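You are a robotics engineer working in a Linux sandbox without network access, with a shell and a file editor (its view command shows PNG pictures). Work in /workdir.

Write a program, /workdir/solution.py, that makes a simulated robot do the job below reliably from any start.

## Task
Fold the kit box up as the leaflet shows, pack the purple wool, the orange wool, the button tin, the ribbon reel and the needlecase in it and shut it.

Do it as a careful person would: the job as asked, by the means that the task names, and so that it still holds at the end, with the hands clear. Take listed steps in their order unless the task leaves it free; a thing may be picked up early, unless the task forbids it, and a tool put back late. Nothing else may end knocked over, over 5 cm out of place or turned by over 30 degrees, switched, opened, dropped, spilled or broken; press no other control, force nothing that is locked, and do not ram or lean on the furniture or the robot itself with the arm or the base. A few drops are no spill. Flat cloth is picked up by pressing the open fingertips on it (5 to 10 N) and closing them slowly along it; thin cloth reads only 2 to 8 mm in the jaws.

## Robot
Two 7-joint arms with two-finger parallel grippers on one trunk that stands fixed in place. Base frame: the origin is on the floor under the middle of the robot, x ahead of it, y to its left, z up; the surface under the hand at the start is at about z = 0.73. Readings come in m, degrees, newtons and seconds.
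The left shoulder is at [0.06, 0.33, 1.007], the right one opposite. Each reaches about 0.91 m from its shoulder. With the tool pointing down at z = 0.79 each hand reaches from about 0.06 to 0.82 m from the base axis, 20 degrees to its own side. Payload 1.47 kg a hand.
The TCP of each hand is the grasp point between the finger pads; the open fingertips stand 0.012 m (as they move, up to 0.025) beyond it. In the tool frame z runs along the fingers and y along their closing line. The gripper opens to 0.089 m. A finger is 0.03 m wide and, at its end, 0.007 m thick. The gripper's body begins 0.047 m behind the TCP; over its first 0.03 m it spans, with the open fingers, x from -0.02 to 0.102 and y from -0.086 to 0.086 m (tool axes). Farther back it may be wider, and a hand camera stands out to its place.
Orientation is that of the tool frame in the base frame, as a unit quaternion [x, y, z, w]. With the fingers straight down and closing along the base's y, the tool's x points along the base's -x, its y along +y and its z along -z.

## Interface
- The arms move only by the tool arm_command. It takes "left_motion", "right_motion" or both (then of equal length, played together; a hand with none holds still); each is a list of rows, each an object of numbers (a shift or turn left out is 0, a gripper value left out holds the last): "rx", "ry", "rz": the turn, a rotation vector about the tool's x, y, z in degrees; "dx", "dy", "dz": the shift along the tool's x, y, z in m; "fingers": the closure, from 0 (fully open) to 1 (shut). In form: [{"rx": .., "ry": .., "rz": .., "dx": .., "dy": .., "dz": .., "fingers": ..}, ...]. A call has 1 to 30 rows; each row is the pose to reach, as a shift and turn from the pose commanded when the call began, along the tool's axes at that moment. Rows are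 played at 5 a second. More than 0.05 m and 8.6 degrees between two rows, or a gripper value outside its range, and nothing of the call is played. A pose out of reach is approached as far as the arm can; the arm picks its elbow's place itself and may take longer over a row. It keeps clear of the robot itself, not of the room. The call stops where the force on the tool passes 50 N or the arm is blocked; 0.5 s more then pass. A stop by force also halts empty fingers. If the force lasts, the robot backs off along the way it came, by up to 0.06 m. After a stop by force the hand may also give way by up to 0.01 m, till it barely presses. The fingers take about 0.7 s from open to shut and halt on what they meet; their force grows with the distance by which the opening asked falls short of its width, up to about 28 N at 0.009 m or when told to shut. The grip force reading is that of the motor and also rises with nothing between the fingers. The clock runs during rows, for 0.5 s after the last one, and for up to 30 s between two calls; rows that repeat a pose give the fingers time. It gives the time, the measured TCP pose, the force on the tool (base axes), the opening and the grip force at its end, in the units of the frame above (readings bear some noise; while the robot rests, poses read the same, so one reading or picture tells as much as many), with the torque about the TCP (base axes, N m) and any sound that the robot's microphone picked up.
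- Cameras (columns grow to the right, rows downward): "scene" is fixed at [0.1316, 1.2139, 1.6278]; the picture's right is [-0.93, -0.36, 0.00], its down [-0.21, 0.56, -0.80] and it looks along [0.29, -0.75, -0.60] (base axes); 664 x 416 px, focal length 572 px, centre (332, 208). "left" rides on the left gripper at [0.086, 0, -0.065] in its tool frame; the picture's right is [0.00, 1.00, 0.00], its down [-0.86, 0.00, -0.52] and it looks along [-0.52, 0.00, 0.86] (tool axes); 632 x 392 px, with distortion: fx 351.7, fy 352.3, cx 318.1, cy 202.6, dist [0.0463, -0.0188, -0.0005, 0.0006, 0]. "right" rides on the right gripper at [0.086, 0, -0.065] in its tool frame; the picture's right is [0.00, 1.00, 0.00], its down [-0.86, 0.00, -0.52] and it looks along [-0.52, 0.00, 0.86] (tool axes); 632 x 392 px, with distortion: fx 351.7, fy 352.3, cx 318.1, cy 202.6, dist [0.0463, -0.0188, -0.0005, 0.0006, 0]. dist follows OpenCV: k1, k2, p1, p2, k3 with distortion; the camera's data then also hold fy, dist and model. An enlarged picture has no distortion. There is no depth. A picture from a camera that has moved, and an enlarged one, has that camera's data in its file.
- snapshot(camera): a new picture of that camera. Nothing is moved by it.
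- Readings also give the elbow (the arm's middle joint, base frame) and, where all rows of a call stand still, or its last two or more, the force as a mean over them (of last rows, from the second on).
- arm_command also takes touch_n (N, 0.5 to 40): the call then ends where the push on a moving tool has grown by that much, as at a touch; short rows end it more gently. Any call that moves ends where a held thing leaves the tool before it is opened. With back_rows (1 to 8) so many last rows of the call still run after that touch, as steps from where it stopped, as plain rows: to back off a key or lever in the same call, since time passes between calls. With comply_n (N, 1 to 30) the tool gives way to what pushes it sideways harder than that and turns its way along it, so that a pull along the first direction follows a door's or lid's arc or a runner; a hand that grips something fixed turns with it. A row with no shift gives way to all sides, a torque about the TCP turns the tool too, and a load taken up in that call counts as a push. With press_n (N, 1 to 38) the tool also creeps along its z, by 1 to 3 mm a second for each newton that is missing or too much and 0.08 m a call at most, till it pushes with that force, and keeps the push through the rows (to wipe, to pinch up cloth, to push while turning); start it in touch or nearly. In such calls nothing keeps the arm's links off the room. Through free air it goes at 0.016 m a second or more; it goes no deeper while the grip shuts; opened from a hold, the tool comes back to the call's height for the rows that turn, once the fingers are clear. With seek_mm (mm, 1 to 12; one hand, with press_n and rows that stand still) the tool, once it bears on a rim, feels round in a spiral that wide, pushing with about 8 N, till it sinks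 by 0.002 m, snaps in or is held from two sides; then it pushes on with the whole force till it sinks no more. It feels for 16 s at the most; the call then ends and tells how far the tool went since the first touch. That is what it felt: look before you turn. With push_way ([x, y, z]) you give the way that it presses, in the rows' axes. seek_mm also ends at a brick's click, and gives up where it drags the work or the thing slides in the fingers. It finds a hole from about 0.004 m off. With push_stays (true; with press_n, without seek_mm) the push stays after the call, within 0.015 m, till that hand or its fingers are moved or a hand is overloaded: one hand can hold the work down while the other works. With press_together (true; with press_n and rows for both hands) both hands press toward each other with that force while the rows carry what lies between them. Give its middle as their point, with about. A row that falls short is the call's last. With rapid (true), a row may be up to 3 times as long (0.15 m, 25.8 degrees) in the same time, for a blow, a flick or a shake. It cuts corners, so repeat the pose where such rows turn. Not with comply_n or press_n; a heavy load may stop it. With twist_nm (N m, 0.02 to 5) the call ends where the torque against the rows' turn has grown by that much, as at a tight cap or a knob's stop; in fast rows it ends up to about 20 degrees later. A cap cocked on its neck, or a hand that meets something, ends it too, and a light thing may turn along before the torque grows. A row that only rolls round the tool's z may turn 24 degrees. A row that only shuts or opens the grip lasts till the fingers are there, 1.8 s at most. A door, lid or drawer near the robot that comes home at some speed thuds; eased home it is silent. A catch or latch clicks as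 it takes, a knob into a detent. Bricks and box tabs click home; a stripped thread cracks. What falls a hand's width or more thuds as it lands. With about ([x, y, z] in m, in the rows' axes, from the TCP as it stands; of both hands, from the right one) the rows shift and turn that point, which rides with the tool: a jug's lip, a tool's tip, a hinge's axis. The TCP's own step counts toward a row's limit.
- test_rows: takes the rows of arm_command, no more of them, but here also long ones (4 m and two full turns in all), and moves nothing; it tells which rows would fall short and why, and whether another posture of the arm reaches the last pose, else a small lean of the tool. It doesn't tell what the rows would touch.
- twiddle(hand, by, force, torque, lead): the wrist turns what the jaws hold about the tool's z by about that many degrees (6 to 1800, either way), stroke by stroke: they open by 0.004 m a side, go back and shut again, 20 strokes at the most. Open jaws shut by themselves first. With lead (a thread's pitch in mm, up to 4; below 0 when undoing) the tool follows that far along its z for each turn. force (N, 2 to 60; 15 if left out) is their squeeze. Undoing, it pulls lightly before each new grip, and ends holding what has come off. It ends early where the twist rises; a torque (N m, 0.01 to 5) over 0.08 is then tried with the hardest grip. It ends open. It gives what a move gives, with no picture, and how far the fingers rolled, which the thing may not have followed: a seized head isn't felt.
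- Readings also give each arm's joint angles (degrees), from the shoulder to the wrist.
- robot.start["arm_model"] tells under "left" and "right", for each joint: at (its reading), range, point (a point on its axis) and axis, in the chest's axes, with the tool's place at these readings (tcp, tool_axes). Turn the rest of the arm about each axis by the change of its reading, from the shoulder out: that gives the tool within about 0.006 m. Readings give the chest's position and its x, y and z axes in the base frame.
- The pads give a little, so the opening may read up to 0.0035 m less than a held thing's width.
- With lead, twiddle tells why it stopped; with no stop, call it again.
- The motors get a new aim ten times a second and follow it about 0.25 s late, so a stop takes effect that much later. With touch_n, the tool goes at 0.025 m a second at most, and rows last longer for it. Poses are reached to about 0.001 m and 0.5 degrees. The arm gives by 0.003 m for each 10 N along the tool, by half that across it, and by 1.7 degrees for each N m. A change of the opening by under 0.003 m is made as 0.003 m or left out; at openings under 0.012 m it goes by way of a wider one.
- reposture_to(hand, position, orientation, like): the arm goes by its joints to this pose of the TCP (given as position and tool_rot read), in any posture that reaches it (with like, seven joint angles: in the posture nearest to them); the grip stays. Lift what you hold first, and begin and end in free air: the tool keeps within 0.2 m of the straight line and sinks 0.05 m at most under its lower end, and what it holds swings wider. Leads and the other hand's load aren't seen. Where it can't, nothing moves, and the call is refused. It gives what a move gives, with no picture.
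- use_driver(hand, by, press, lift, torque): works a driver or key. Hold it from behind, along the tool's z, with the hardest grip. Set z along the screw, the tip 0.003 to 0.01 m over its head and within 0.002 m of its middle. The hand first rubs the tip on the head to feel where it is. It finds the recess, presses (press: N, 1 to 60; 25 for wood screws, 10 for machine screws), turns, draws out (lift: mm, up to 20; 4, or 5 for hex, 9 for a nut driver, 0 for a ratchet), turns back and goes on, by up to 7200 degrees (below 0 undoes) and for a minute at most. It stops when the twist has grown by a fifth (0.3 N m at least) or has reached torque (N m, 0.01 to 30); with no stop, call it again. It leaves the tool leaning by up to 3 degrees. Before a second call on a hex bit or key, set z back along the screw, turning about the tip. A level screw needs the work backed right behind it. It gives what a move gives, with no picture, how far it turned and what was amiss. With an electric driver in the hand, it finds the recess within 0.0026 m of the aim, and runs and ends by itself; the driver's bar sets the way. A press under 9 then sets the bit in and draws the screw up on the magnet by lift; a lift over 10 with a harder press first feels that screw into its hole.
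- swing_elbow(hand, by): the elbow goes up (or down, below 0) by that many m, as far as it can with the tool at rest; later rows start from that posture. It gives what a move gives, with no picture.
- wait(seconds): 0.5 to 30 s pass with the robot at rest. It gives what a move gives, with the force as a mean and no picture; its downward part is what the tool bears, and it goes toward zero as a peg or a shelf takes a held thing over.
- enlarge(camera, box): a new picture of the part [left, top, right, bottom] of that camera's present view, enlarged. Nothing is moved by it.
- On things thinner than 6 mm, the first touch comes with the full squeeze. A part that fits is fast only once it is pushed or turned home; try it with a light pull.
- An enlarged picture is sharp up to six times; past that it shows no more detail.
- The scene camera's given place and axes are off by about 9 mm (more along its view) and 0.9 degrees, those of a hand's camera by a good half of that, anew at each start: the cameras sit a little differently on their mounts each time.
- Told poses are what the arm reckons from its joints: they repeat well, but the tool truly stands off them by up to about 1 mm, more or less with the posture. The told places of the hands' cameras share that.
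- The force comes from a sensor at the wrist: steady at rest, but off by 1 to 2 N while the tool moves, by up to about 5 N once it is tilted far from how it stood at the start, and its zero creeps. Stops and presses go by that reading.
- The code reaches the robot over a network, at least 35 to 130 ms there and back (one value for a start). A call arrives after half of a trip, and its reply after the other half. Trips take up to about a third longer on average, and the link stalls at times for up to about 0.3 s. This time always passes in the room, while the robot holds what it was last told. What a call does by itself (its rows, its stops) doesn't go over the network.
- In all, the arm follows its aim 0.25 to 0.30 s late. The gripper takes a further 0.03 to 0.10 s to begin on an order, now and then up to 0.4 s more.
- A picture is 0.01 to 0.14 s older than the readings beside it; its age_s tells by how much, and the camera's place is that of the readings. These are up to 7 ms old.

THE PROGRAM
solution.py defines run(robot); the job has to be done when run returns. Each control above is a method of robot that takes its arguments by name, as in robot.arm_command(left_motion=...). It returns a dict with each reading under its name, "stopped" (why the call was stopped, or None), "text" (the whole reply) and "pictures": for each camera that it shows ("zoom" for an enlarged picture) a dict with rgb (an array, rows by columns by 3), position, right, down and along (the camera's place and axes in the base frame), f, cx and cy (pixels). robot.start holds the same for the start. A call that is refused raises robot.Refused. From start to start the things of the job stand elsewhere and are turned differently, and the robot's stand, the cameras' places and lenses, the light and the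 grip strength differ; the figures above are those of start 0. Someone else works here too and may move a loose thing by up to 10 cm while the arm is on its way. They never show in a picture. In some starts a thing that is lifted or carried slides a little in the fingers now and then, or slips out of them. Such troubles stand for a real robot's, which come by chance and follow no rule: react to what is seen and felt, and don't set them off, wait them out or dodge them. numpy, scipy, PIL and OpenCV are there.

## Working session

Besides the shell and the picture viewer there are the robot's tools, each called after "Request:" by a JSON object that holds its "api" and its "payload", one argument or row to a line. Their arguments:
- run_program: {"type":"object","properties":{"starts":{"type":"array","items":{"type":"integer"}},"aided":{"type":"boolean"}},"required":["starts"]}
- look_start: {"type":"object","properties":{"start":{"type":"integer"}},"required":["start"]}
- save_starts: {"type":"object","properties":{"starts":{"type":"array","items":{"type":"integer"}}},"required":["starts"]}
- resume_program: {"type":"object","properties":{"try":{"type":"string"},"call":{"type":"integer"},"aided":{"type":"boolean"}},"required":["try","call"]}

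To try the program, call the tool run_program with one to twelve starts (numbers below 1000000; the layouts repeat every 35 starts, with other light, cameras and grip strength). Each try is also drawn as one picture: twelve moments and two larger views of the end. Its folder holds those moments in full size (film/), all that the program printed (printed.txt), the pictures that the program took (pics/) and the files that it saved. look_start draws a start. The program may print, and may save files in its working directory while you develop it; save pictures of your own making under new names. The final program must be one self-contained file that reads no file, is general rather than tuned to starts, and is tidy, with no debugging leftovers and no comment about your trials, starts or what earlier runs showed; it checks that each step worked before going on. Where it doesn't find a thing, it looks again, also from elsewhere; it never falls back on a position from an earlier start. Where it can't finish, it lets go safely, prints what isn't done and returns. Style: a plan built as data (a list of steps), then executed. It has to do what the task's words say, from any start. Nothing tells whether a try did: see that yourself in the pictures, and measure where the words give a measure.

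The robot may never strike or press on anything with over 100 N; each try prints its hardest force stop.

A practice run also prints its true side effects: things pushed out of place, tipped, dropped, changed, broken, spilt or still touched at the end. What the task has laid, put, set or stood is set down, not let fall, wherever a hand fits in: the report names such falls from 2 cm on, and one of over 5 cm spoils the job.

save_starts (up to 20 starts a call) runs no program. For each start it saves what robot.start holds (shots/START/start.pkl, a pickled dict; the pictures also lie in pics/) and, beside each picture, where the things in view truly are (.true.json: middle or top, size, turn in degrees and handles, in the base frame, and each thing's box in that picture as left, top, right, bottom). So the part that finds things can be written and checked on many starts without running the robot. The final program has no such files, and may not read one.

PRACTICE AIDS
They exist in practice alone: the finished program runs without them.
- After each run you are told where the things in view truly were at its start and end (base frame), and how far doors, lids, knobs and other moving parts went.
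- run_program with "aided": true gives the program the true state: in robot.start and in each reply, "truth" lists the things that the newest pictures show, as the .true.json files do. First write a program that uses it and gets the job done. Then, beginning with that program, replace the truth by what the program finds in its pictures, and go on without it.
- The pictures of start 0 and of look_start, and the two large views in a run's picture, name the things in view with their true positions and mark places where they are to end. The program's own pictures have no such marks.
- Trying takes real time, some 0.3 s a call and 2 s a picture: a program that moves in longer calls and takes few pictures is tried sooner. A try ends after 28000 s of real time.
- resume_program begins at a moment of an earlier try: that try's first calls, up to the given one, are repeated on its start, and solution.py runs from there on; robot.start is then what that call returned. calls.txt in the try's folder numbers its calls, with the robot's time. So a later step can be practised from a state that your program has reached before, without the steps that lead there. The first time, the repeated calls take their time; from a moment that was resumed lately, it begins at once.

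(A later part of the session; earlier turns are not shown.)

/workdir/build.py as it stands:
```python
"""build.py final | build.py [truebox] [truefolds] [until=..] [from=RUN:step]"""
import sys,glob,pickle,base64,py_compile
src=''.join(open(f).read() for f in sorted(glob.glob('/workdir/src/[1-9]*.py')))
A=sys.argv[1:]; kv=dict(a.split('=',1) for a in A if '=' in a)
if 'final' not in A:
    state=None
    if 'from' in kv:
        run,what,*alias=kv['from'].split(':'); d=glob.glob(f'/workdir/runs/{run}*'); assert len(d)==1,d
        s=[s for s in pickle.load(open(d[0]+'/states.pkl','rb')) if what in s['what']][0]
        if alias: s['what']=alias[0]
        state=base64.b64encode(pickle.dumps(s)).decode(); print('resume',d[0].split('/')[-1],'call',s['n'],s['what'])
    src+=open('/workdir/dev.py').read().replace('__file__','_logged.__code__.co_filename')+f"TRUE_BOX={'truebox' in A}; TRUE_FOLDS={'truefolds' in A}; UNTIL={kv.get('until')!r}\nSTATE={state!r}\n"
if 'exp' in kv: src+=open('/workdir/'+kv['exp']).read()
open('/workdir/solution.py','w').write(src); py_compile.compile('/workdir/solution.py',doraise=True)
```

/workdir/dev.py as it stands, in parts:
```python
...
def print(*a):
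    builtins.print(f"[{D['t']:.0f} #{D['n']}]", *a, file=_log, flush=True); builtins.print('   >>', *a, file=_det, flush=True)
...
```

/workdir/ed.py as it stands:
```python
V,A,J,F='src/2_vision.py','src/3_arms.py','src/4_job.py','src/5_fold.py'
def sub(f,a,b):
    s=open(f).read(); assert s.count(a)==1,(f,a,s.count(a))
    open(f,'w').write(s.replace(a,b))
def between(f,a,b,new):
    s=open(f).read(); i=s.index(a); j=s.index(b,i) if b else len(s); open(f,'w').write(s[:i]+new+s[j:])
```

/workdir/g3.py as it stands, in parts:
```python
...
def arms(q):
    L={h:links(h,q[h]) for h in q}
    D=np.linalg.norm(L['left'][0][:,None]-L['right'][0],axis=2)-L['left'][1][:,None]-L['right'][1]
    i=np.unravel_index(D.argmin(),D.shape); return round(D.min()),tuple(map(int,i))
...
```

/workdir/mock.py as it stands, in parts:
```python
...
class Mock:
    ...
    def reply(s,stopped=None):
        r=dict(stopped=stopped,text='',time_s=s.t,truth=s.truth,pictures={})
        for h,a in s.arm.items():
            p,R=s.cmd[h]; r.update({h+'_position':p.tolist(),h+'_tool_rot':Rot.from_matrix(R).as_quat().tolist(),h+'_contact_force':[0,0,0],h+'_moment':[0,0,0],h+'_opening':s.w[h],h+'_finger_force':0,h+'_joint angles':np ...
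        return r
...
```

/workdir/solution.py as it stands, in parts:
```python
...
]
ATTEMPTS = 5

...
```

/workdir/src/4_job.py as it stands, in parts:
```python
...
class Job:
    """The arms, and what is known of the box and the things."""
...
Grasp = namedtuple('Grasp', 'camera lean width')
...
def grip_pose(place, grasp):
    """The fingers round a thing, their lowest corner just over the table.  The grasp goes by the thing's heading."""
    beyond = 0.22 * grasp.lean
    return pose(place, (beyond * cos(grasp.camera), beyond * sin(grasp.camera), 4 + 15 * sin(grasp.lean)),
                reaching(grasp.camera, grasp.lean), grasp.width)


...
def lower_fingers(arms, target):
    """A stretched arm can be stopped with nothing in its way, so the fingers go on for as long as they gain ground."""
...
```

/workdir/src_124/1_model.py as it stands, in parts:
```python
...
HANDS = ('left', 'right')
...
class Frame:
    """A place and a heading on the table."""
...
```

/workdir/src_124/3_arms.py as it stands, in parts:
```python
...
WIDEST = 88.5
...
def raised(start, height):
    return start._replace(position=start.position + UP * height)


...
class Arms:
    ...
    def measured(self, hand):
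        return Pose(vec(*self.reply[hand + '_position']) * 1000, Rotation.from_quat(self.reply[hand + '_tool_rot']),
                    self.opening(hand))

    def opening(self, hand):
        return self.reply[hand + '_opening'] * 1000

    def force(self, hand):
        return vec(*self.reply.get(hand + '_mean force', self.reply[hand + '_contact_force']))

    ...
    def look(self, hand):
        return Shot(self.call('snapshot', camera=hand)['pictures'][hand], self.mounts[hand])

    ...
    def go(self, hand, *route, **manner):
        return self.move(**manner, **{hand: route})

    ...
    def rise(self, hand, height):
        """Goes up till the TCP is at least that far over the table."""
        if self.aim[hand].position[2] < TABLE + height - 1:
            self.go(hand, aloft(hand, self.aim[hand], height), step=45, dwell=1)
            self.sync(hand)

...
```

```bash
cd /workdir && cat > x.py <<'E'
def _run(robot):
    job = Job(robot); arms = job.arms
    for h in HANDS: arms.aim[h] = arms.measured(h)._replace(opening=min(arms.opening(h), WIDEST))
    def trial(tag, x, y, camera, lean, up=True):
        opened = grip_pose(Frame(x, y, 0), Grasp(camera, lean, 50))._replace(opening=78)
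        try:
            if up: arms.go('right', raised(arms.aim['right'], 45), raised(opened, 55), step=45)
            lower_fingers(arms, opened)
            print(tag, 'down', np.round(arms.measured('right').position - opened.position), arms.reply['right_joint angles'])
        except Trouble as t: print(tag, 'FAILED', t, np.round(arms.measured('right').position - opened.position), arms.force('right'), arms.reply['right_joint angles'])
    trial('go on', 909, -83, 16.2, 55, False)
    for x in (909, 911, 913, 916, 920): trial(f'again {x}', x, -83, 16.2, 55)
    trial('onto', 909, -118, 16.2, 55)
    arms.rise('right', 130); arms.look('right')
E
python3 build.py "from=131:pack the ribbon reel" exp=x.py
```

```text
resume 131_start31426 call 372 pack the ribbon reel
```

Request:
{"api": "resume_program", "payload": {
  "try": "130_start31426",
  "call": 401,
  "aided": true
}}

```text
start 31426: the program ran to its end; ended at 765 s after 32 calls; force stops 0; side effects: none; picture: runs/134_start31426/film.png
truly, at the start (base frame, m): kit box middle [0.542, 0.173, 0.731], turned -9.0 degrees; purple wool middle [0.663, -0.231, 0.739], turned -154.0 degrees; kit box inside top [0.542, 0.175, 0.733], turned -9.0 degrees; orange wool middle [0.558, -0.1, 0.739], turned 34.0 degrees; button tin middle [0.712, -0.144, 0.739], turned 148.0 degrees; ribbon reel middle [0.898, -0.157, 0.738], turned 34.0 degrees; needlecase middle [0.406, -0.138, 0.738], turned -177.0 degrees; kit box left front ear middle [0.406, 0.091, 0.731], turned to -0.0 degrees (shut 90.0, open 0.0); kit box left side middle [0.422, 0.192, 0.731], turned to 0.0 degrees (shut 90.0, open 0.0); kit box front wall middle [0.526, 0.073, 0.731], turned to -0.0 degrees (shut 90.0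, open 0.0); kit box wall top middle [0.522, 0.046, 0.731], turned to -0.0 degrees (shut 90.0, open 0.0); kit box inner wall middle [0.517, 0.019, 0.731], turned to -0.0 degrees (shut 90.0, open 0.0); kit box left back ear middle [0.438, 0.291, 0.731], turned to 0.0 degrees (shut 90.0, open 0.0); kit box back wall middle [0.557, 0.273, 0.731], turned to -0.0 degrees (shut 90.0, open 0.0); kit box right front ear middle [0.645, 0.053, 0.731], turned to -0.0 degrees (shut 90.0, open 0.0); kit box right side middle [0.661, 0.154, 0.731], turned to 0.0 degrees (shut 90.0, open 0.0)
truly, at the end (base frame, m): kit box middle [0.483, 0.169, 0.731], turned -2.0 degrees; purple wool middle [0.436, 0.145, 0.742], turned 88.0 degrees; ribbon reel middle [0.909, -0.083, 0.738], turned 40.0 degrees; needlecase middle [0.406, -0.138, 0.738], turned -177.0 degrees; kit box lid flap middle [0.492, 0.392, 0.872], turned to 61.8 degrees (shut 90.0, open 0.0); kit box left lid wing middle [0.398, 0.334, 0.824], turned to 89.8 degrees (shut 90.0, open 0.0); kit box lid middle [0.49, 0.34, 0.807], turned to -0.1 degrees (shut 90.0, open 0.0); kit box right lid wing middle [0.582, 0.327, 0.824], turned to 89.8 degrees (shut 90.0, open 0.0); kit box left back ear middle [0.417, 0.247, 0.756], turned to 87.4 degrees (shut 90.0, open 0.0); kit box back wall middle [0.487, 0.265, 0.747], turned to 38.8 degrees (shut 90.0, open 0.0); leaflet middle [0.877, 0.195, 0.863], turned -87.0 degrees; kit box left side middle [0.387, 0.173, 0.756], turned to 89.9 degrees (shut 90.0, open 0.0); heddle block middle [0.5, 0.69, 0.75], turned -90.0 degrees; kit box front wall middle [0.48, 0.093, 0.756], turned to 89.4 degrees (shut 90.0, open 0.0)
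truly, parts that move: kit box left front ear turns from 90 (shut) to 0 (open) degrees: -0 at the start, -0 to -0 on the way, -0 at the end; kit box left side turns from 90 (shut) to 0 (open) degrees: 0 at the start, 0 to 89.9 on the way, 89.9 at the end; kit box front wall turns from 90 (shut) to 0 (open) degrees: -0 at the start, -0 to 89.4 on the way, 89.4 at the end; kit box wall top turns from 90 (shut) to 0 (open) degrees: -0 at the start, -0 to -0 on the way, -0 at the end; kit box inner wall turns from 90 (shut) to 0 (open) degrees: -0 at the start, -0 to -0 on the way, -0 at the end; kit box left back ear turns from 90 (shut) to 0 (open) degrees: 0 at the start, 0 to 87.4 on the way, 87.4 at the end; kit box back wall turns from 90 (shut) to 0 (open) degrees: -0 at the start, -0 to 38.8 on the way, 38.8 at the end; kit box right front ear turns from 90 (shut) to 0 (open) degrees: -0 at the start, -0 to -0 on the way, -0 at the end
```

```bash
cd /workdir && d=$(ls -d runs/134*) && cut -c1-240 $d/detail.txt
```

```text
#373 725.4 lower_fingers:734<trial:1492 w78.4 fla=62 w-=90 w+=90 e-+=87 bac=39 s-=90 e++=86 KIT[483 169 1 y-2 t0] PUR[-46 -26 12 y88 t0] RIB[909 -83 8 y40 t0] NEE[406 -138 8 y-177 t0] right hand out of reach, approached as far as the arm ca
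#374 726.4 lower_fingers:734<trial:1492 w78.4 right hand out of reach, approached as far as the arm can: row 1 (row 1: the arm is stretched; short by 0.003 m and 0.0 degrees)
   >> go on FAILED the fingers cannot get down to the table [-4.  0.  8.] [ 0.1 -0.7 -0.9] [17.2, 93.0, -2.9, 25.3, 3.9, 6.5, -1.0]
#375 727.6 trial:1491 R(0 -1 -1) w78.4
#376 730.0 lower_fingers:734<trial:1492 w78.4 right hand out of reach, approached as far as the arm can: row 9 (row 9: the arm is stretched; short by 0.006 m and 0.0 degrees)
#377 730.9 lower_fingers:734<trial:1492 w78.4 right hand out of reach, approached as far as the arm can: row 2 (row 2: the arm is stretched; short by 0.006 m and 0.0 degrees)
#378 731.9 lower_fingers:734<trial:1492 w78.4 right hand out of reach, approached as far as the arm can: row 2 (row 2: the arm is stretched; short by 0.005 m and 0.0 degrees)
#379 732.8 lower_fingers:734<trial:1492 w78.4 right hand out of reach, approached as far as the arm can: row 1 (row 1: the arm is stretched; short by 0.003 m and 0.0 degrees)
   >> again 909 FAILED the fingers cannot get down to the table [-3. -1.  7.] [ 0.  -0.8 -0.8] [16.1, 95.4, 0.7, 20.8, 0.5, 8.7, -1.2]
#380 733.9 trial:1491 w78.4
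#381 736.1 lower_fingers:734<trial:1492 R(0 -1 -1) w78.4 right hand out of reach, approached as far as the arm can: row 8 (row 8: the arm is stretched; short by 0.006 m and 0.0 degrees)
#382 737.1 lower_fingers:734<trial:1492 R(0 -1 -1) w78.4 right hand out of reach, approached as far as the arm can: row 2 (row 2: the arm is stretched; short by 0.005 m and 0.0 degrees)
#383 738.0 lower_fingers:734<trial:1492 w78.4 right hand out of reach, approached as far as the arm can: row 2 (row 2: the arm is stretched; short by 0.005 m and 0.0 degrees)
   >> again 911 FAILED the fingers cannot get down to the table [-4. -1. 13.] [ 0.2 -0.9 -0.5] [16.5, 93.7, -1.1, 22.8, 0.9, 8.8, 0.2]
#384 739.2 trial:1491 R(-0 -0 -2) w78.4
#385 741.0 lower_fingers:734<trial:1492 R(-0 -1 -1) w78.4 right hand out of reach, approached as far as the arm can: row 6 (row 6: the arm is stretched; short by 0.006 m and 0.0 degrees)
#386 742.0 lower_fingers:734<trial:1492 w78.4 right hand out of reach, approached as far as the arm can: row 2 (row 2: the arm is stretched; short by 0.006 m and 0.0 degrees)
#387 742.9 lower_fingers:734<trial:1492 w78.4 right hand out of reach, approached as far as the arm can: row 2 (row 2: the arm is stretched; short by 0.005 m and 0.0 degrees)
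#388 743.9 lower_fingers:734<trial:1492 R(1 -1 -1) w78.4 right hand out of reach, approached as far as the arm can: row 2 (row 2: the arm is stretched; short by 0.006 m and 0.0 degrees)
#389 744.9 lower_fingers:734<trial:1492 w78.4 right hand out of reach, approached as far as the arm can: row 2 (row 2: the arm is stretched; short by 0.006 m and 0.0 degrees)
#390 746.1 lower_fingers:734<trial:1492 w78.4 right hand out of reach, approached as far as the arm can: row 2 (row 2: the arm is stretched; short by 0.006 m and 0.0 degrees)
   >> again 913 FAILED the fingers cannot get down to the table [-7. -2. 11.] [ 0.1 -0.8 -0.6] [16.1, 95.4, 0.2, 20.0, -0.5, 9.6, 0.3]
#391 747.4 trial:1491 w78.4
#392 748.6 lower_fingers:734<trial:1492 w78.4 right hand out of reach, approached as far as the arm can: row 3 (row 3: the arm is stretched; short by 0.006 m and 0.0 degrees)
#393 749.8 lower_fingers:734<trial:1492 w78.4 right hand out of reach, approached as far as the arm can: row 3 (row 3: the arm is stretched; short by 0.006 m and 0.0 degrees)
#394 750.8 lower_fingers:734<trial:1492 w78.4 right hand out of reach, approached as far as the arm can: row 2 (row 2: the arm is stretched; short by 0.005 m and 0.0 degrees)
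#395 751.7 lower_fingers:734<trial:1492 w78.4 right hand out of reach, approached as far as the arm can: row 2 (row 2: the arm is stretched; short by 0.005 m and 0.0 degrees)
#396 752.7 lower_fingers:734<trial:1492 w78.4 right hand out of reach, approached as far as the arm can: row 2 (row 2: the arm is stretched; short by 0.006 m and 0.0 degrees)
#397 753.9 lower_fingers:734<trial:1492 R(-0 -1 -1) w78.4 right hand out of reach, approached as far as the arm can: row 2 (row 2: the arm is stretched; short by 0.007 m and 0.0 degrees)
#398 754.9 lower_fingers:734<trial:1492 w78.4 right hand out of reach, approached as far as the arm can: row 2 (row 2: the arm is stretched; short by 0.006 m and 0.0 degrees)
   >> again 916 FAILED the fingers cannot get down to the table [-8. -2. 17.] [-0.2 -0.8 -0.4] [16.0, 93.2, 0.4, 23.3, -0.5, 8.5, 0.2]
#399 756.8 trial:1491 w78.4 right hand out of reach, approached as far as the arm can: row 2 (row 2: the arm is stretched; short by 0.004 m and 0.0 degrees)
   >> again 920 FAILED a pose is out of reach [-3. -1. 60.] [ 0.3 -0.8 -0.6] [15.8, 87.4, 1.1, 26.9, 0.2, 10.7, -1.5]
#400 758.8 trial:1491 R(0 -1 -1) w78.4
#401 761.7 lower_fingers:734<trial:1492 w78.4 STOP row 11 (right hand): the force on the tool changed by as much as
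#402 763.0 lower_fingers:734<trial:1492 w78.8 STOP row 2 (right hand): the force on the tool changed by as much as 
   >> onto FAILED the fingers cannot get down to the table [-0. -0.  8.] [ 0.  -0.6  0.7] [12.0, 86.2, 5.5, 38.0, -0.7, 1.0, -5.9]
#403 765.1 rise:507 R(-0 -1 -1) w78.4
#404 765.1 look:443
   >> end e--=90 s-=90 fro=89 top=92 inn=87 e-+=87 bac=39 e+-=90 s+=90 w-=90 lid=-0 fla=62 w+=90 e++=86
```

```bash
cd /workdir && python3 - <<'E'
from ed import *
sub(F,'ATTEMPTS = 5','ATTEMPTS = 7')
E
python3 build.py final && diff final_124.py solution.py; awk 'length>120' solution.py | wc -l; python3 -m pyflakes solution.py 2>&1 | head -5; grep -n -i "truth\|open(\|pickle\|debug\|TODO" solution.py; python3 -c "
L=[31,33,16,1,2,19,21,23,27,29,8,13]
s=[35*(1000+17*k)+l for k,l in enumerate(L)];print(s)"
```

```text
728a729,739
> def lower_fingers(arms, target):
>     """A stretched arm can be stopped with nothing in its way, so the fingers go on for as long as they gain ground."""
>     short = np.inf
>     while short > 4:
>         with suppress(Trouble):
>             arms.go('right', target, step=5, touch=4)
>         before, short = short, np.linalg.norm(arms.aim['right'].position - target.position)
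>         if short > max(4, before - 3):
>             raise Trouble('the fingers cannot get down to the table')
> 
> 
732,733c743
<     if arms.go('right', opened, step=5, touch=4):
<         raise Trouble(f'the fingers met something beside the {name}')
---
>     lower_fingers(arms, opened)
1312c1322
< ATTEMPTS = 5
---
> ATTEMPTS = 7
0
python3.13: No module named pyflakes
[35031, 35628, 36206, 36786, 37382, 37994, 38591, 39188, 39787, 40384, 40958, 41558]
```

Request:
{"api": "run_program", "payload": {
  "starts": [35031,35628,36206,36786,37382,37994,38591,39188,39787,40384,40958,41558]
}}

```text
start 35031: the program ran to its end; ended at 837 s after 435 calls; force stops 0; side effects: none; picture: runs/135_start35031/film.png
truly, at the start (base frame, m): kit box middle [0.542, 0.173, 0.731], turned -9.0 degrees; purple wool middle [0.663, -0.231, 0.739], turned -154.0 degrees; kit box inside top [0.542, 0.175, 0.733], turned -9.0 degrees; orange wool middle [0.558, -0.1, 0.739], turned 34.0 degrees; button tin middle [0.712, -0.144, 0.739], turned 148.0 degrees; ribbon reel middle [0.898, -0.157, 0.738], turned 34.0 degrees; needlecase middle [0.406, -0.138, 0.738], turned -177.0 degrees; kit box left front ear middle [0.406, 0.091, 0.731], turned to -0.0 degrees (shut 90.0, open 0.0); kit box left side middle [0.422, 0.192, 0.731], turned to 0.0 degrees (shut 90.0, open 0.0); kit box front wall middle [0.526, 0.073, 0.731], turned to -0.0 degrees (shut 90.0, open 0.0); kit box wall top middle [0.522, 0.046, 0.731], turned to -0.0 degrees (shut 90.0, open 0.0); kit box inner wall middle [0.517, 0.019, 0.731], turned to -0.0 degrees (shut 90.0, open 0.0); kit box left back ear middle [0.438, 0.291, 0.731], turned to 0.0 degrees (shut 90.0, open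 0.0); kit box back wall middle [0.557, 0.273, 0.731], turned to -0.0 degrees (shut 90.0, open 0.0); kit box right front ear middle [0.645, 0.053, 0.731], turned to -0.0 degrees (shut 90.0, open 0.0); kit box right side middle [0.661, 0.154, 0.731], turned to 0.0 degrees (shut 90.0, open 0.0)
truly, at the end (base frame, m): kit box middle [0.485, 0.166, 0.731], turned -3.0 degrees; kit box inside top [0.485, 0.168, 0.733], turned -3.0 degrees; orange wool middle [0.493, 0.135, 0.742], turned -93.0 degrees; kit box left back ear middle [0.42, 0.243, 0.756], turned to 89.4 degrees (shut 90.0, open 0.0); kit box back wall middle [0.489, 0.244, 0.756], turned to 87.4 degrees (shut 90.0, open 0.0); kit box left lid wing middle [0.393, 0.175, 0.762], turned to 89.5 degrees (shut 90.0, open 0.0); kit box lid middle [0.485, 0.173, 0.781], turned to 92.2 degrees (shut 90.0, open 0.0); kit box left side middle [0.388, 0.171, 0.756], turned to 89.9 degrees (shut 90.0, open 0.0); kit box right back ear middle [0.558, 0.235, 0.756], turned to 89.4 degrees (shut 90.0, open 0.0); kit box wall top middle [0.48, 0.093, 0.781], turned to 90.3 degrees (shut 90.0, open 0.0); kit box front wall middle [0.48, 0.089, 0.756], turned to 89.4 degrees (shut 90.0, open 0.0); kit box left front ear middle [0.413, 0.096, 0.756], turned to 89.6 degrees (shut 90.0, open 0.0); kit box inner wall middle [0.481, 0.096, 0.756], turned to 88.9 degrees (shut 90.0, open 0.0); kit box lid flap middle [0.481, 0.101, 0.761], turned to 87.4 degrees (shut 90.0, open 0.0); kit box right front ear middle [0.548, 0.089, 0.756], turned to 89.6 degrees (shut 90.0, open 0.0); kit box right lid wing middle [0.577, 0.165, 0.762], turned to 89.7 degrees (shut 90.0, open 0.0)
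truly, parts that move: kit box left front ear turns from 90 (shut) to 0 (open) degrees: -0 at the start, -78.9 to 152.6 on the way, 89.6 at the end; kit box left side turns from 90 (shut) to 0 (open) degrees: 0 at the start, 0 to 161.6 on the way, 89.9 at the end; kit box front wall turns from 90 (shut) to 0 (open) degrees: -0 at the start, -0.2 to 90.6 on the way, 89.4 at the end; kit box wall top turns from 90 (shut) to 0 (open) degrees: -0 at the start, -0 to 98.5 on the way, 90.3 at the end; kit box inner wall turns from 90 (shut) to 0 (open) degrees: -0 at the start, -0 to 108.9 on the way, 88.9 at the end; kit box left back ear turns from 90 (shut) to 0 (open) degrees: 0 at the start, -78.8 to 150.9 on the way, 89.4 at the end; kit box back wall turns from 90 (shut) to 0 (open) degrees: -0 at the start, -0 to 90.5 on the way, 87.4 at the end; kit box right front ear turns from 90 (shut) to 0 (open) degrees: -0 at the start, -78.9 to 150.8 on the way, 89.6 at the end
The box is folded, packed and shut.

start 35628: the program ran to its end; ended at 970 s after 515 calls; force stops 0; side effects: none; picture: runs/135_start35628/film.png
truly, at the start (base frame, m): kit box middle [0.571, 0.225, 0.731], turned 9.0 degrees; purple wool middle [0.679, -0.169, 0.739], turned 37.0 degrees; kit box inside top [0.571, 0.226, 0.733], turned 9.0 degrees; orange wool middle [0.647, -0.02, 0.739], turned -81.0 degrees; button tin middle [0.6, -0.177, 0.739], turned -7.0 degrees; ribbon reel middle [0.886, -0.066, 0.738], turned 176.0 degrees; needlecase middle [0.448, 0.019, 0.738], turned 146.0 degrees; kit box left side middle [0.451, 0.205, 0.731], turned to 0.0 degrees (shut 90.0, open 0.0); kit box left back ear middle [0.435, 0.304, 0.731], turned to 0.0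 degrees (shut 90.0, open 0.0); kit box back wall middle [0.554, 0.324, 0.731], turned to -0.0 degrees (shut 90.0, open 0.0); kit box left front ear middle [0.468, 0.104, 0.731], turned to -0.0 degrees (shut 90.0, open 0.0); kit box left lid wing middle [0.429, 0.404, 0.731], turned to 0.0 degrees (shut 90.0, open 0.0); kit box lid middle [0.538, 0.419, 0.731], turned to 0.0 degrees (shut 90.0, open 0.0); kit box front wall middle [0.588, 0.125, 0.731], turned to -0.0 degrees (shut 90.0, open 0.0); kit box wall top middle [0.592, 0.097, 0.731], turned to -0.0 degrees (shut 90.0, open 0.0); kit box inner wall middle [0.597, 0.07, 0.731], turned to -0.0 degrees (shut 90.0, open 0.0)
truly, at the end (base frame, m): kit box middle [0.475, 0.161, 0.731], turned -4.0 degrees; kit box inside top [0.475, 0.163, 0.733], turned -4.0 degrees; orange wool middle [0.482, 0.134, 0.742], turned -95.0 degrees; ribbon reel middle [0.435, 0.202, 0.741], turned 64.0 degrees; kit box left back ear middle [0.411, 0.24, 0.756], turned to 89.4 degrees (shut 90.0, open 0.0); kit box back wall middle [0.481, 0.239, 0.756], turned to 87.4 degrees (shut 90.0, open 0.0); kit box left lid wing middle [0.383, 0.172, 0.761], turned to 89.8 degrees (shut 90.0, open 0.0); kit box lid middle [0.475, 0.168, 0.78], turned to 93.0 degrees (shut 90.0, open 0.0); kit box left side middle [0.379, 0.168, 0.756], turned to 89.9 degrees (shut 90.0, open 0.0); kit box right back ear middle [0.549, 0.229, 0.756], turned to 89.4 degrees (shut 90.0, open 0.0); kit box wall top middle [0.469, 0.088, 0.781], turned to 89.2 degrees (shut 90.0, open 0.0); kit box front wall middle [0.469, 0.084, 0.756], turned to 89.4 degrees (shut 90.0, open 0.0); kit box left front ear middle [0.402, 0.093, 0.756], turned to 89.6 degrees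 (shut 90.0, open 0.0); kit box inner wall middle [0.47, 0.092, 0.757], turned to 90.0 degrees (shut 90.0, open 0.0); kit box lid flap middle [0.47, 0.096, 0.759], turned to 86.6 degrees (shut 90.0, open 0.0); kit box right front ear middle [0.536, 0.083, 0.756], turned to 89.6 degrees (shut 90.0, open 0.0)
truly, parts that move: kit box left side turns from 90 (shut) to 0 (open) degrees: 0 at the start, 0 to 161.6 on the way, 89.9 at the end; kit box left back ear turns from 90 (shut) to 0 (open) degrees: 0 at the start, -78.9 to 154.3 on the way, 89.4 at the end; kit box back wall turns from 90 (shut) to 0 (open) degrees: -0 at the start, -0 to 90.5 on the way, 87.4 at the end; kit box left front ear turns from 90 (shut) to 0 (open) degrees: -0 at the start, -78.9 to 151.4 on the way, 89.6 at the end; kit box left lid wing turns from 90 (shut) to 0 (open) degrees: 0 at the start, 0 to 172 on the way, 89.8 at the end; kit box lid turns from 90 (shut) to 0 (open) degrees: 0 at the start, -2.1 to 93 on the way, 93 at the end; kit box front wall turns from 90 (shut) to 0 (open) degrees: -0 at the start, -0 to 90.6 on the way, 89.4 at the end; kit box wall top turns from 90 (shut) to 0 (open) degrees: -0 at the start, -0 to 98.5 on the way, 89.2 at the end
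fold the left wing: the crease stands at -6 degrees
pack the orange wool: the orange wool is not in the grip
The box is folded, packed and shut.

start 36206: the program ran to its end; ended at 848 s after 458 calls; force stops 0; side effects: none; picture: runs/135_start36206/film.png
truly, at the start (base frame, m): kit box middle [0.57, 0.187, 0.731], turned 30.0 degrees; purple wool middle [0.53, -0.093, 0.739], turned 173.0 degrees; kit box inside top [0.569, 0.189, 0.733], turned 30.0 degrees; orange wool middle [0.803, -0.264, 0.739], turned 130.0 degrees; button tin middle [0.715, -0.093, 0.739], turned -111.0 degrees; ribbon reel middle [0.611, -0.195, 0.738], turned -128.0 degrees; needlecase middle [0.869, -0.177, 0.738], turned 90.0 degrees; kit box left side middle [0.465, 0.127, 0.731], turned to 0.0 degrees (shut 90.0, open 0.0); kit box left back ear middle [0.415, 0.214, 0.731], turned to 0.0 degrees (shut 90.0, open 0.0); kit box left front ear middle [0.516, 0.038, 0.731], turned to -0.0 degrees (shut 90.0, open 0.0); kit box front wall middle [0.621, 0.1, 0.731], turned to -0.0 degrees (shut 90.0, open 0.0); kit box back wall middle [0.52, 0.275, 0.731], turned to -0.0 degrees (shut 90.0, open 0.0); kit box wall top middle [0.635, 0.075, 0.731], turned to -0.0 degrees (shut 90.0, open 0.0); kit box left lid wing middle [0.374, 0.306, 0.731], turned to 0.0 degrees (shut 90.0, open 0.0); kit box inner wall middle [0.648, 0.052, 0.731], turned to -0.0 degrees (shut 90.0, open 0.0); kit box lid middle [0.472, 0.358, 0.731], turned to 0.0 degrees (shut 90.0, open 0.0)
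truly, at the end (base frame, m): kit box middle [0.48, 0.164, 0.731], turned -4.0 degrees; purple wool middle [0.43, 0.137, 0.742], turned 86.0 degrees; kit box inside top [0.48, 0.166, 0.733], turned -4.0 degrees; kit box left back ear middle [0.416, 0.242, 0.756], turned to 89.4 degrees (shut 90.0, open 0.0); kit box back wall middle [0.485, 0.242, 0.756], turned to 87.4 degrees (shut 90.0, open 0.0); kit box left lid wing middle [0.388, 0.174, 0.762], turned to 89.5 degrees (shut 90.0, open 0.0); kit box lid middle [0.48, 0.172, 0.781], turned to 92.5 degrees (shut 90.0, open 0.0); kit box left side middle [0.384, 0.171, 0.756], turned to 89.9 degrees (shut 90.0, open 0.0); kit box right back ear middle [0.554, 0.233, 0.756], turned to 89.4 degrees (shut 90.0, open 0.0); kit box wall top middle [0.475, 0.091, 0.781], turned to 88.7 degrees (shut 90.0, open 0.0); kit box front wall middle [0.475, 0.088, 0.756], turned to 89.4 degrees (shut 90.0, open 0.0); kit box left front ear middle [0.408, 0.096, 0.756], turned to 89.6 degrees (shut 90.0, open 0.0); kit box inner wall middle [0.475, 0.095, 0.757], turned to 90.5 degrees (shut 90.0, open 0.0); kit box lid flap middle [0.476, 0.099, 0.761], turned to 87.1 degrees (shut 90.0, open 0.0); heddle block middle [0.5, 0.69, 0.75], turned -90.0 degrees; kit box right front ear middle [0.542, 0.087, 0.756], turned to 89.6 degrees (shut 90.0, open 0.0)
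truly, parts that move: kit box left side turns from 90 (shut) to 0 (open) degrees: 0 at the start, 0 to 161.7 on the way, 89.9 at the end; kit box left back ear turns from 90 (shut) to 0 (open) degrees: 0 at the start, -78.8 to 151.3 on the way, 89.4 at the end; kit box left front ear turns from 90 (shut) to 0 (open) degrees: -0 at the start, -78.9 to 154.4 on the way, 89.6 at the end; kit box front wall turns from 90 (shut) to 0 (open) degrees: -0 at the start, -0 to 90.6 on the way, 89.4 at the end; kit box back wall turns from 90 (shut) to 0 (open) degrees: -0 at the start, -0 to 90.5 on the way, 87.4 at the end; kit box wall top turns from 90 (shut) to 0 (open) degrees: -0 at the start, -0 to 97.8 on the way, 88.7 at the end; kit box left lid wing turns from 90 (shut) to 0 (open) degrees: 0 at the start, 0 to 172 on the way, 89.5 at the end; kit box inner wall turns from 90 (shut) to 0 (open) degrees: -0 at the start, -0 to 108.9 on the way, 90.5 at the end
The box is folded, packed and shut.

start 36786: the program ran to its end; ended at 916 s after 489 calls; force stops 0; side effects: none; picture: runs/135_start36786/film.png
truly, at the start (base frame, m): kit box middle [0.582, 0.168, 0.731], turned -1.0 degrees; purple wool middle [0.721, -0.167, 0.739], turned -151.0 degrees; kit box inside top [0.582, 0.17, 0.733], turned -1.0 degrees; orange wool middle [0.59, -0.181, 0.739], turned 147.0 degrees; button tin middle [0.704, -0.083, 0.739], turned 28.0 degrees; ribbon reel middle [0.859, -0.07, 0.738], turned -125.0 degrees; needlecase middle [0.439, -0.026, 0.738], turned -103.0 degrees; kit box left side middle [0.461, 0.171, 0.731], turned to 0.0 degrees (shut 90.0, open 0.0); kit box left front ear middle [0.458, 0.069, 0.731], turned to -0.0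 degrees (shut 90.0, open 0.0); kit box front wall middle [0.579, 0.067, 0.731], turned to -0.0 degrees (shut 90.0, open 0.0); kit box left back ear middle [0.464, 0.272, 0.731], turned to 0.0 degrees (shut 90.0, open 0.0); kit box wall top middle [0.579, 0.039, 0.731], turned to -0.0 degrees (shut 90.0, open 0.0); kit box inner wall middle [0.578, 0.011, 0.731], turned to -0.0 degrees (shut 90.0, open 0.0); kit box back wall middle [0.584, 0.269, 0.731], turned to -0.0 degrees (shut 90.0, open 0.0); kit box left lid wing middle [0.476, 0.371, 0.731], turned to 0.0 degrees (shut 90.0, open 0.0); kit box right side middle [0.703, 0.165, 0.731], turned to 0.0 degrees (shut 90.0, open 0.0)
truly, at the end (base frame, m): kit box middle [0.476, 0.165, 0.731], turned -5.0 degrees; kit box inside top [0.476, 0.166, 0.733], turned -5.0 degrees; ribbon reel middle [0.437, 0.212, 0.741], turned 121.0 degrees; kit box left back ear middle [0.414, 0.244, 0.756], turned to 89.4 degrees (shut 90.0, open 0.0); kit box back wall middle [0.483, 0.242, 0.756], turned to 87.4 degrees (shut 90.0, open 0.0); kit box left lid wing middle [0.384, 0.177, 0.762], turned to 89.6 degrees (shut 90.0, open 0.0); kit box lid middle [0.477, 0.172, 0.78], turned to 92.7 degrees (shut 90.0, open 0.0); kit box left side middle [0.38, 0.173, 0.756], turned to 90.0 degrees (shut 90.0, open 0.0); kit box right back ear middle [0.551, 0.232, 0.756], turned to 89.4 degrees (shut 90.0, open 0.0); kit box wall top middle [0.47, 0.091, 0.781], turned to 89.5 degrees (shut 90.0, open 0.0); kit box front wall middle [0.469, 0.088, 0.756], turned to 89.4 degrees (shut 90.0, open 0.0); kit box left front ear middle [0.403, 0.097, 0.756], turned to 89.6 degrees (shut 90.0, open 0.0); kit box inner wall middle [0.47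, 0.095, 0.756], turned to 89.7 degrees (shut 90.0, open 0.0); kit box lid flap middle [0.47, 0.1, 0.76], turned to 86.9 degrees (shut 90.0, open 0.0); kit box right front ear middle [0.536, 0.086, 0.756], turned to 89.6 degrees (shut 90.0, open 0.0); kit box right lid wing middle [0.568, 0.161, 0.762], turned to 89.1 degrees (shut 90.0, open 0.0)
truly, parts that move: kit box left side turns from 90 (shut) to 0 (open) degrees: 0 at the start, 0 to 161.7 on the way, 90 at the end; kit box left front ear turns from 90 (shut) to 0 (open) degrees: -0 at the start, -78.9 to 153.6 on the way, 89.6 at the end; kit box front wall turns from 90 (shut) to 0 (open) degrees: -0 at the start, -0.2 to 90.6 on the way, 89.4 at the end; kit box left back ear turns from 90 (shut) to 0 (open) degrees: 0 at the start, -78.8 to 153.3 on the way, 89.4 at the end; kit box wall top turns from 90 (shut) to 0 (open) degrees: -0 at the start, -0 to 98.3 on the way, 89.5 at the end; kit box inner wall turns from 90 (shut) to 0 (open) degrees: -0 at the start, -0 to 108.5 on the way, 89.7 at the end; kit box back wall turns from 90 (shut) to 0 (open) degrees: -0 at the start, -0 to 90.5 on the way, 87.4 at the end; kit box left lid wing turns from 90 (shut) to 0 (open) degrees: 0 at the start, 0 to 172 on the way, 89.6 at the end
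pack the button tin: the button tin is not in the grip
The box is folded, packed and shut.

start 37382: the program ran to its end; ended at 889 s after 478 calls; force stops 0; side effects: none; picture: runs/135_start37382/film.png
truly, at the start (base frame, m): kit box middle [0.525, 0.236, 0.731], turned 50.0 degrees; purple wool middle [0.468, -0.051, 0.739], turned 132.0 degrees; kit box inside top [0.524, 0.237, 0.733], turned 50.0 degrees; orange wool middle [0.583, 0.0, 0.739], turned -117.0 degrees; button tin middle [0.75, -0.182, 0.739], turned 124.0 degrees; ribbon reel middle [0.706, -0.006, 0.738], turned -78.0 degrees; needlecase middle [0.858, -0.061, 0.738], turned -150.0 degrees; kit box right side middle [0.603, 0.329, 0.731], turned to 0.0 degrees (shut 90.0, open 0.0); kit box right back ear middle [0.525, 0.393, 0.731], turned to 0.0 degrees (shut 90.0, open 0.0); kit box back wall middle [0.447, 0.301, 0.731], turned to -0.0 degrees (shut 90.0, open 0.0); kit box right front ear middle [0.681, 0.263, 0.731], turned to -0.0 degrees (shut 90.0, open 0.0); kit box front wall middle [0.603, 0.171, 0.731], turned to -0.0 degrees (shut 90.0, open 0.0); kit box right lid wing middle [0.442, 0.449, 0.731], turned to 0.0 degrees (shut 90.0, open 0.0); kit box wall top middle [0.624, 0.153, 0.731], turned to -0.0 degrees (shut 90.0, open 0.0); kit box lid middle [0.373, 0.362, 0.731], turned to 0.0 degrees (shut 90.0, open 0.0); kit box inner wall middle [0.645, 0.135, 0.731], turned to -0.0 degrees (shut 90.0, open 0.0)
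truly, at the end (base frame, m): kit box middle [0.473, 0.164, 0.731], turned -4.0 degrees; kit box inside top [0.473, 0.165, 0.733], turned -4.0 degrees; orange wool middle [0.48, 0.135, 0.742], turned 86.0 degrees; needlecase middle [0.529, 0.142, 0.741], turned 86.0 degrees; kit box left back ear middle [0.409, 0.241, 0.756], turned to 89.4 degrees (shut 90.0, open 0.0); kit box back wall middle [0.478, 0.241, 0.756], turned to 87.4 degrees (shut 90.0, open 0.0); kit box left lid wing middle [0.382, 0.174, 0.761], turned to 89.6 degrees (shut 90.0, open 0.0); kit box lid middle [0.474, 0.171, 0.78], turned to 93.0 degrees (shut 90.0, open 0.0); kit box left side middle [0.377, 0.17, 0.756], turned to 90.0 degrees (shut 90.0, open 0.0); kit box right back ear middle [0.547, 0.232, 0.756], turned to 89.4 degrees (shut 90.0, open 0.0); kit box wall top middle [0.468, 0.09, 0.781], turned to 88.2 degrees (shut 90.0, open 0.0); kit box front wall middle [0.468, 0.087, 0.756], turned to 89.4 degrees (shut 90.0, open 0.0); kit box left front ear middle [0.401, 0.095, 0.756], turned to 89.6 degrees (shut 90.0, open 0.0); kit box inner wall middle [0.469, 0.094, 0.757], turned to 91.0 degrees (shut 90.0, open 0.0); kit box lid flap middle [0.469, 0.099, 0.759], turned to 86.7 degrees (shut 90.0, open 0.0); kit box right front ear middle [0.536, 0.086, 0.756], turned to 89.6 degrees (shut 90.0, open 0.0)
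truly, parts that move: kit box right side turns from 90 (shut) to 0 (open) degrees: 0 at the start, 0 to 161.4 on the way, 90 at the end; kit box right back ear turns from 90 (shut) to 0 (open) degrees: 0 at the start, -78.9 to 152 on the way, 89.4 at the end; kit box back wall turns from 90 (shut) to 0 (open) degrees: -0 at the start, -0.2 to 90.5 on the way, 87.4 at the end; kit box right front ear turns from 90 (shut) to 0 (open) degrees: -0 at the start, -78.9 to 152.9 on the way, 89.6 at the end; kit box front wall turns from 90 (shut) to 0 (open) degrees: -0 at the start, -0 to 90.6 on the way, 89.4 at the end; kit box right lid wing turns from 90 (shut) to 0 (open) degrees: 0 at the start, 0 to 172 on the way, 89.5 at the end; kit box wall top turns from 90 (shut) to 0 (open) degrees: -0 at the start, -0.1 to 98.6 on the way, 88.2 at the end; kit box lid turns from 90 (shut) to 0 (open) degrees: 0 at the start, -2.5 to 93 on the way, 93 at the end
make room for folding: the orange wool is not in the grip
The box is folded, packed and shut.

start 37994: the program ran to its end; ended at 866 s after 467 calls; force stops 0; side effects: none; picture: runs/135_start37994/film.png
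truly, at the start (base frame, m): kit box middle [0.526, 0.259, 0.731], turned 8.0 degrees; purple wool middle [0.467, -0.004, 0.739], turned 75.0 degrees; kit box inside top [0.526, 0.26, 0.733], turned 8.0 degrees; orange wool middle [0.84, 0.013, 0.739], turned 111.0 degrees; button tin middle [0.598, -0.074, 0.739], turned -17.0 degrees; ribbon reel middle [0.805, -0.08, 0.738], turned -172.0 degrees; needlecase middle [0.491, -0.108, 0.738], turned 74.0 degrees; kit box left side middle [0.406, 0.242, 0.731], turned to 0.0 degrees (shut 90.0, open 0.0); kit box left front ear middle [0.421, 0.141, 0.731], turned to -0.0 degrees (shut 90.0, open 0.0); kit box left back ear middle [0.393, 0.342, 0.731], turned to 0.0 degrees (shut 90.0, open 0.0); kit box inner wall middle [0.548, 0.104, 0.731], turned to -0.0 degrees (shut 90.0, open 0.0); kit box front wall middle [0.54, 0.158, 0.731], turned to -0.0 degrees (shut 90.0, open 0.0); kit box wall top middle [0.544, 0.131, 0.731], turned to -0.0 degrees (shut 90.0, open 0.0); kit box back wall middle [0.512, 0.359, 0.731], turned to -0.0 degrees (shut 90.0, open 0.0); kit box left lid wing middle [0.389, 0.442, 0.731], turned to 0.0 degrees (shut 90.0, open 0.0); kit box lid middle [0.499, 0.454, 0.731], turned to 0.0 degrees (shut 90.0, open 0.0)
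truly, at the end (base frame, m): kit box middle [0.478, 0.161, 0.731], turned -2.0 degrees; kit box inside top [0.478, 0.163, 0.733], turned -2.0 degrees; orange wool middle [0.486, 0.133, 0.742], turned 88.0 degrees; button tin middle [0.504, 0.2, 0.742], turned -136.0 degrees; needlecase middle [0.533, 0.139, 0.741], turned -92.0 degrees; kit box left back ear middle [0.412, 0.238, 0.756], turned to 89.4 degrees (shut 90.0, open 0.0); kit box back wall middle [0.482, 0.239, 0.756], turned to 87.4 degrees (shut 90.0, open 0.0); kit box left lid wing middle [0.386, 0.169, 0.762], turned to 89.2 degrees (shut 90.0, open 0.0); kit box lid middle [0.479, 0.169, 0.78], turned to 92.7 degrees (shut 90.0, open 0.0); kit box right back ear middle [0.55, 0.232, 0.756], turned to 89.4 degrees (shut 90.0, open 0.0); kit box left side middle [0.382, 0.165, 0.756], turned to 89.9 degrees (shut 90.0, open 0.0); kit box wall top middle [0.475, 0.088, 0.781], turned to 88.8 degrees (shut 90.0, open 0.0); kit box front wall middle [0.475, 0.085, 0.756], turned to 89.4 degrees (shut 90.0, open 0.0); kit box left front ear middle [0.408, 0.091, 0.756], turned to 89.6 degrees (shut 90.0, open 0.0); kit box inner wall middle [0.475, 0.092, 0.757], turned to 90.4 degrees (shut 90.0, open 0.0); kit box lid flap middle [0.476, 0.096, 0.76], turned to 86.9 degrees (shut 90.0, open 0.0)
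truly, parts that move: kit box left side turns from 90 (shut) to 0 (open) degrees: 0 at the start, 0 to 161.6 on the way, 89.9 at the end; kit box left front ear turns from 90 (shut) to 0 (open) degrees: -0 at the start, -78.9 to 153.3 on the way, 89.6 at the end; kit box left back ear turns from 90 (shut) to 0 (open) degrees: 0 at the start, -78.9 to 150.2 on the way, 89.4 at the end; kit box inner wall turns from 90 (shut) to 0 (open) degrees: -0 at the start, -0 to 109.1 on the way, 90.4 at the end; kit box front wall turns from 90 (shut) to 0 (open) degrees: -0 at the start, -0 to 90.6 on the way, 89.4 at the end; kit box wall top turns from 90 (shut) to 0 (open) degrees: -0 at the start, -0 to 97.7 on the way, 88.8 at the end; kit box back wall turns from 90 (shut) to 0 (open) degrees: -0 at the start, -0 to 90.5 on the way, 87.4 at the end; kit box left lid wing turns from 90 (shut) to 0 (open) degrees: 0 at the start, 0 to 172 on the way, 89.2 at the end
The box is folded, packed and shut.

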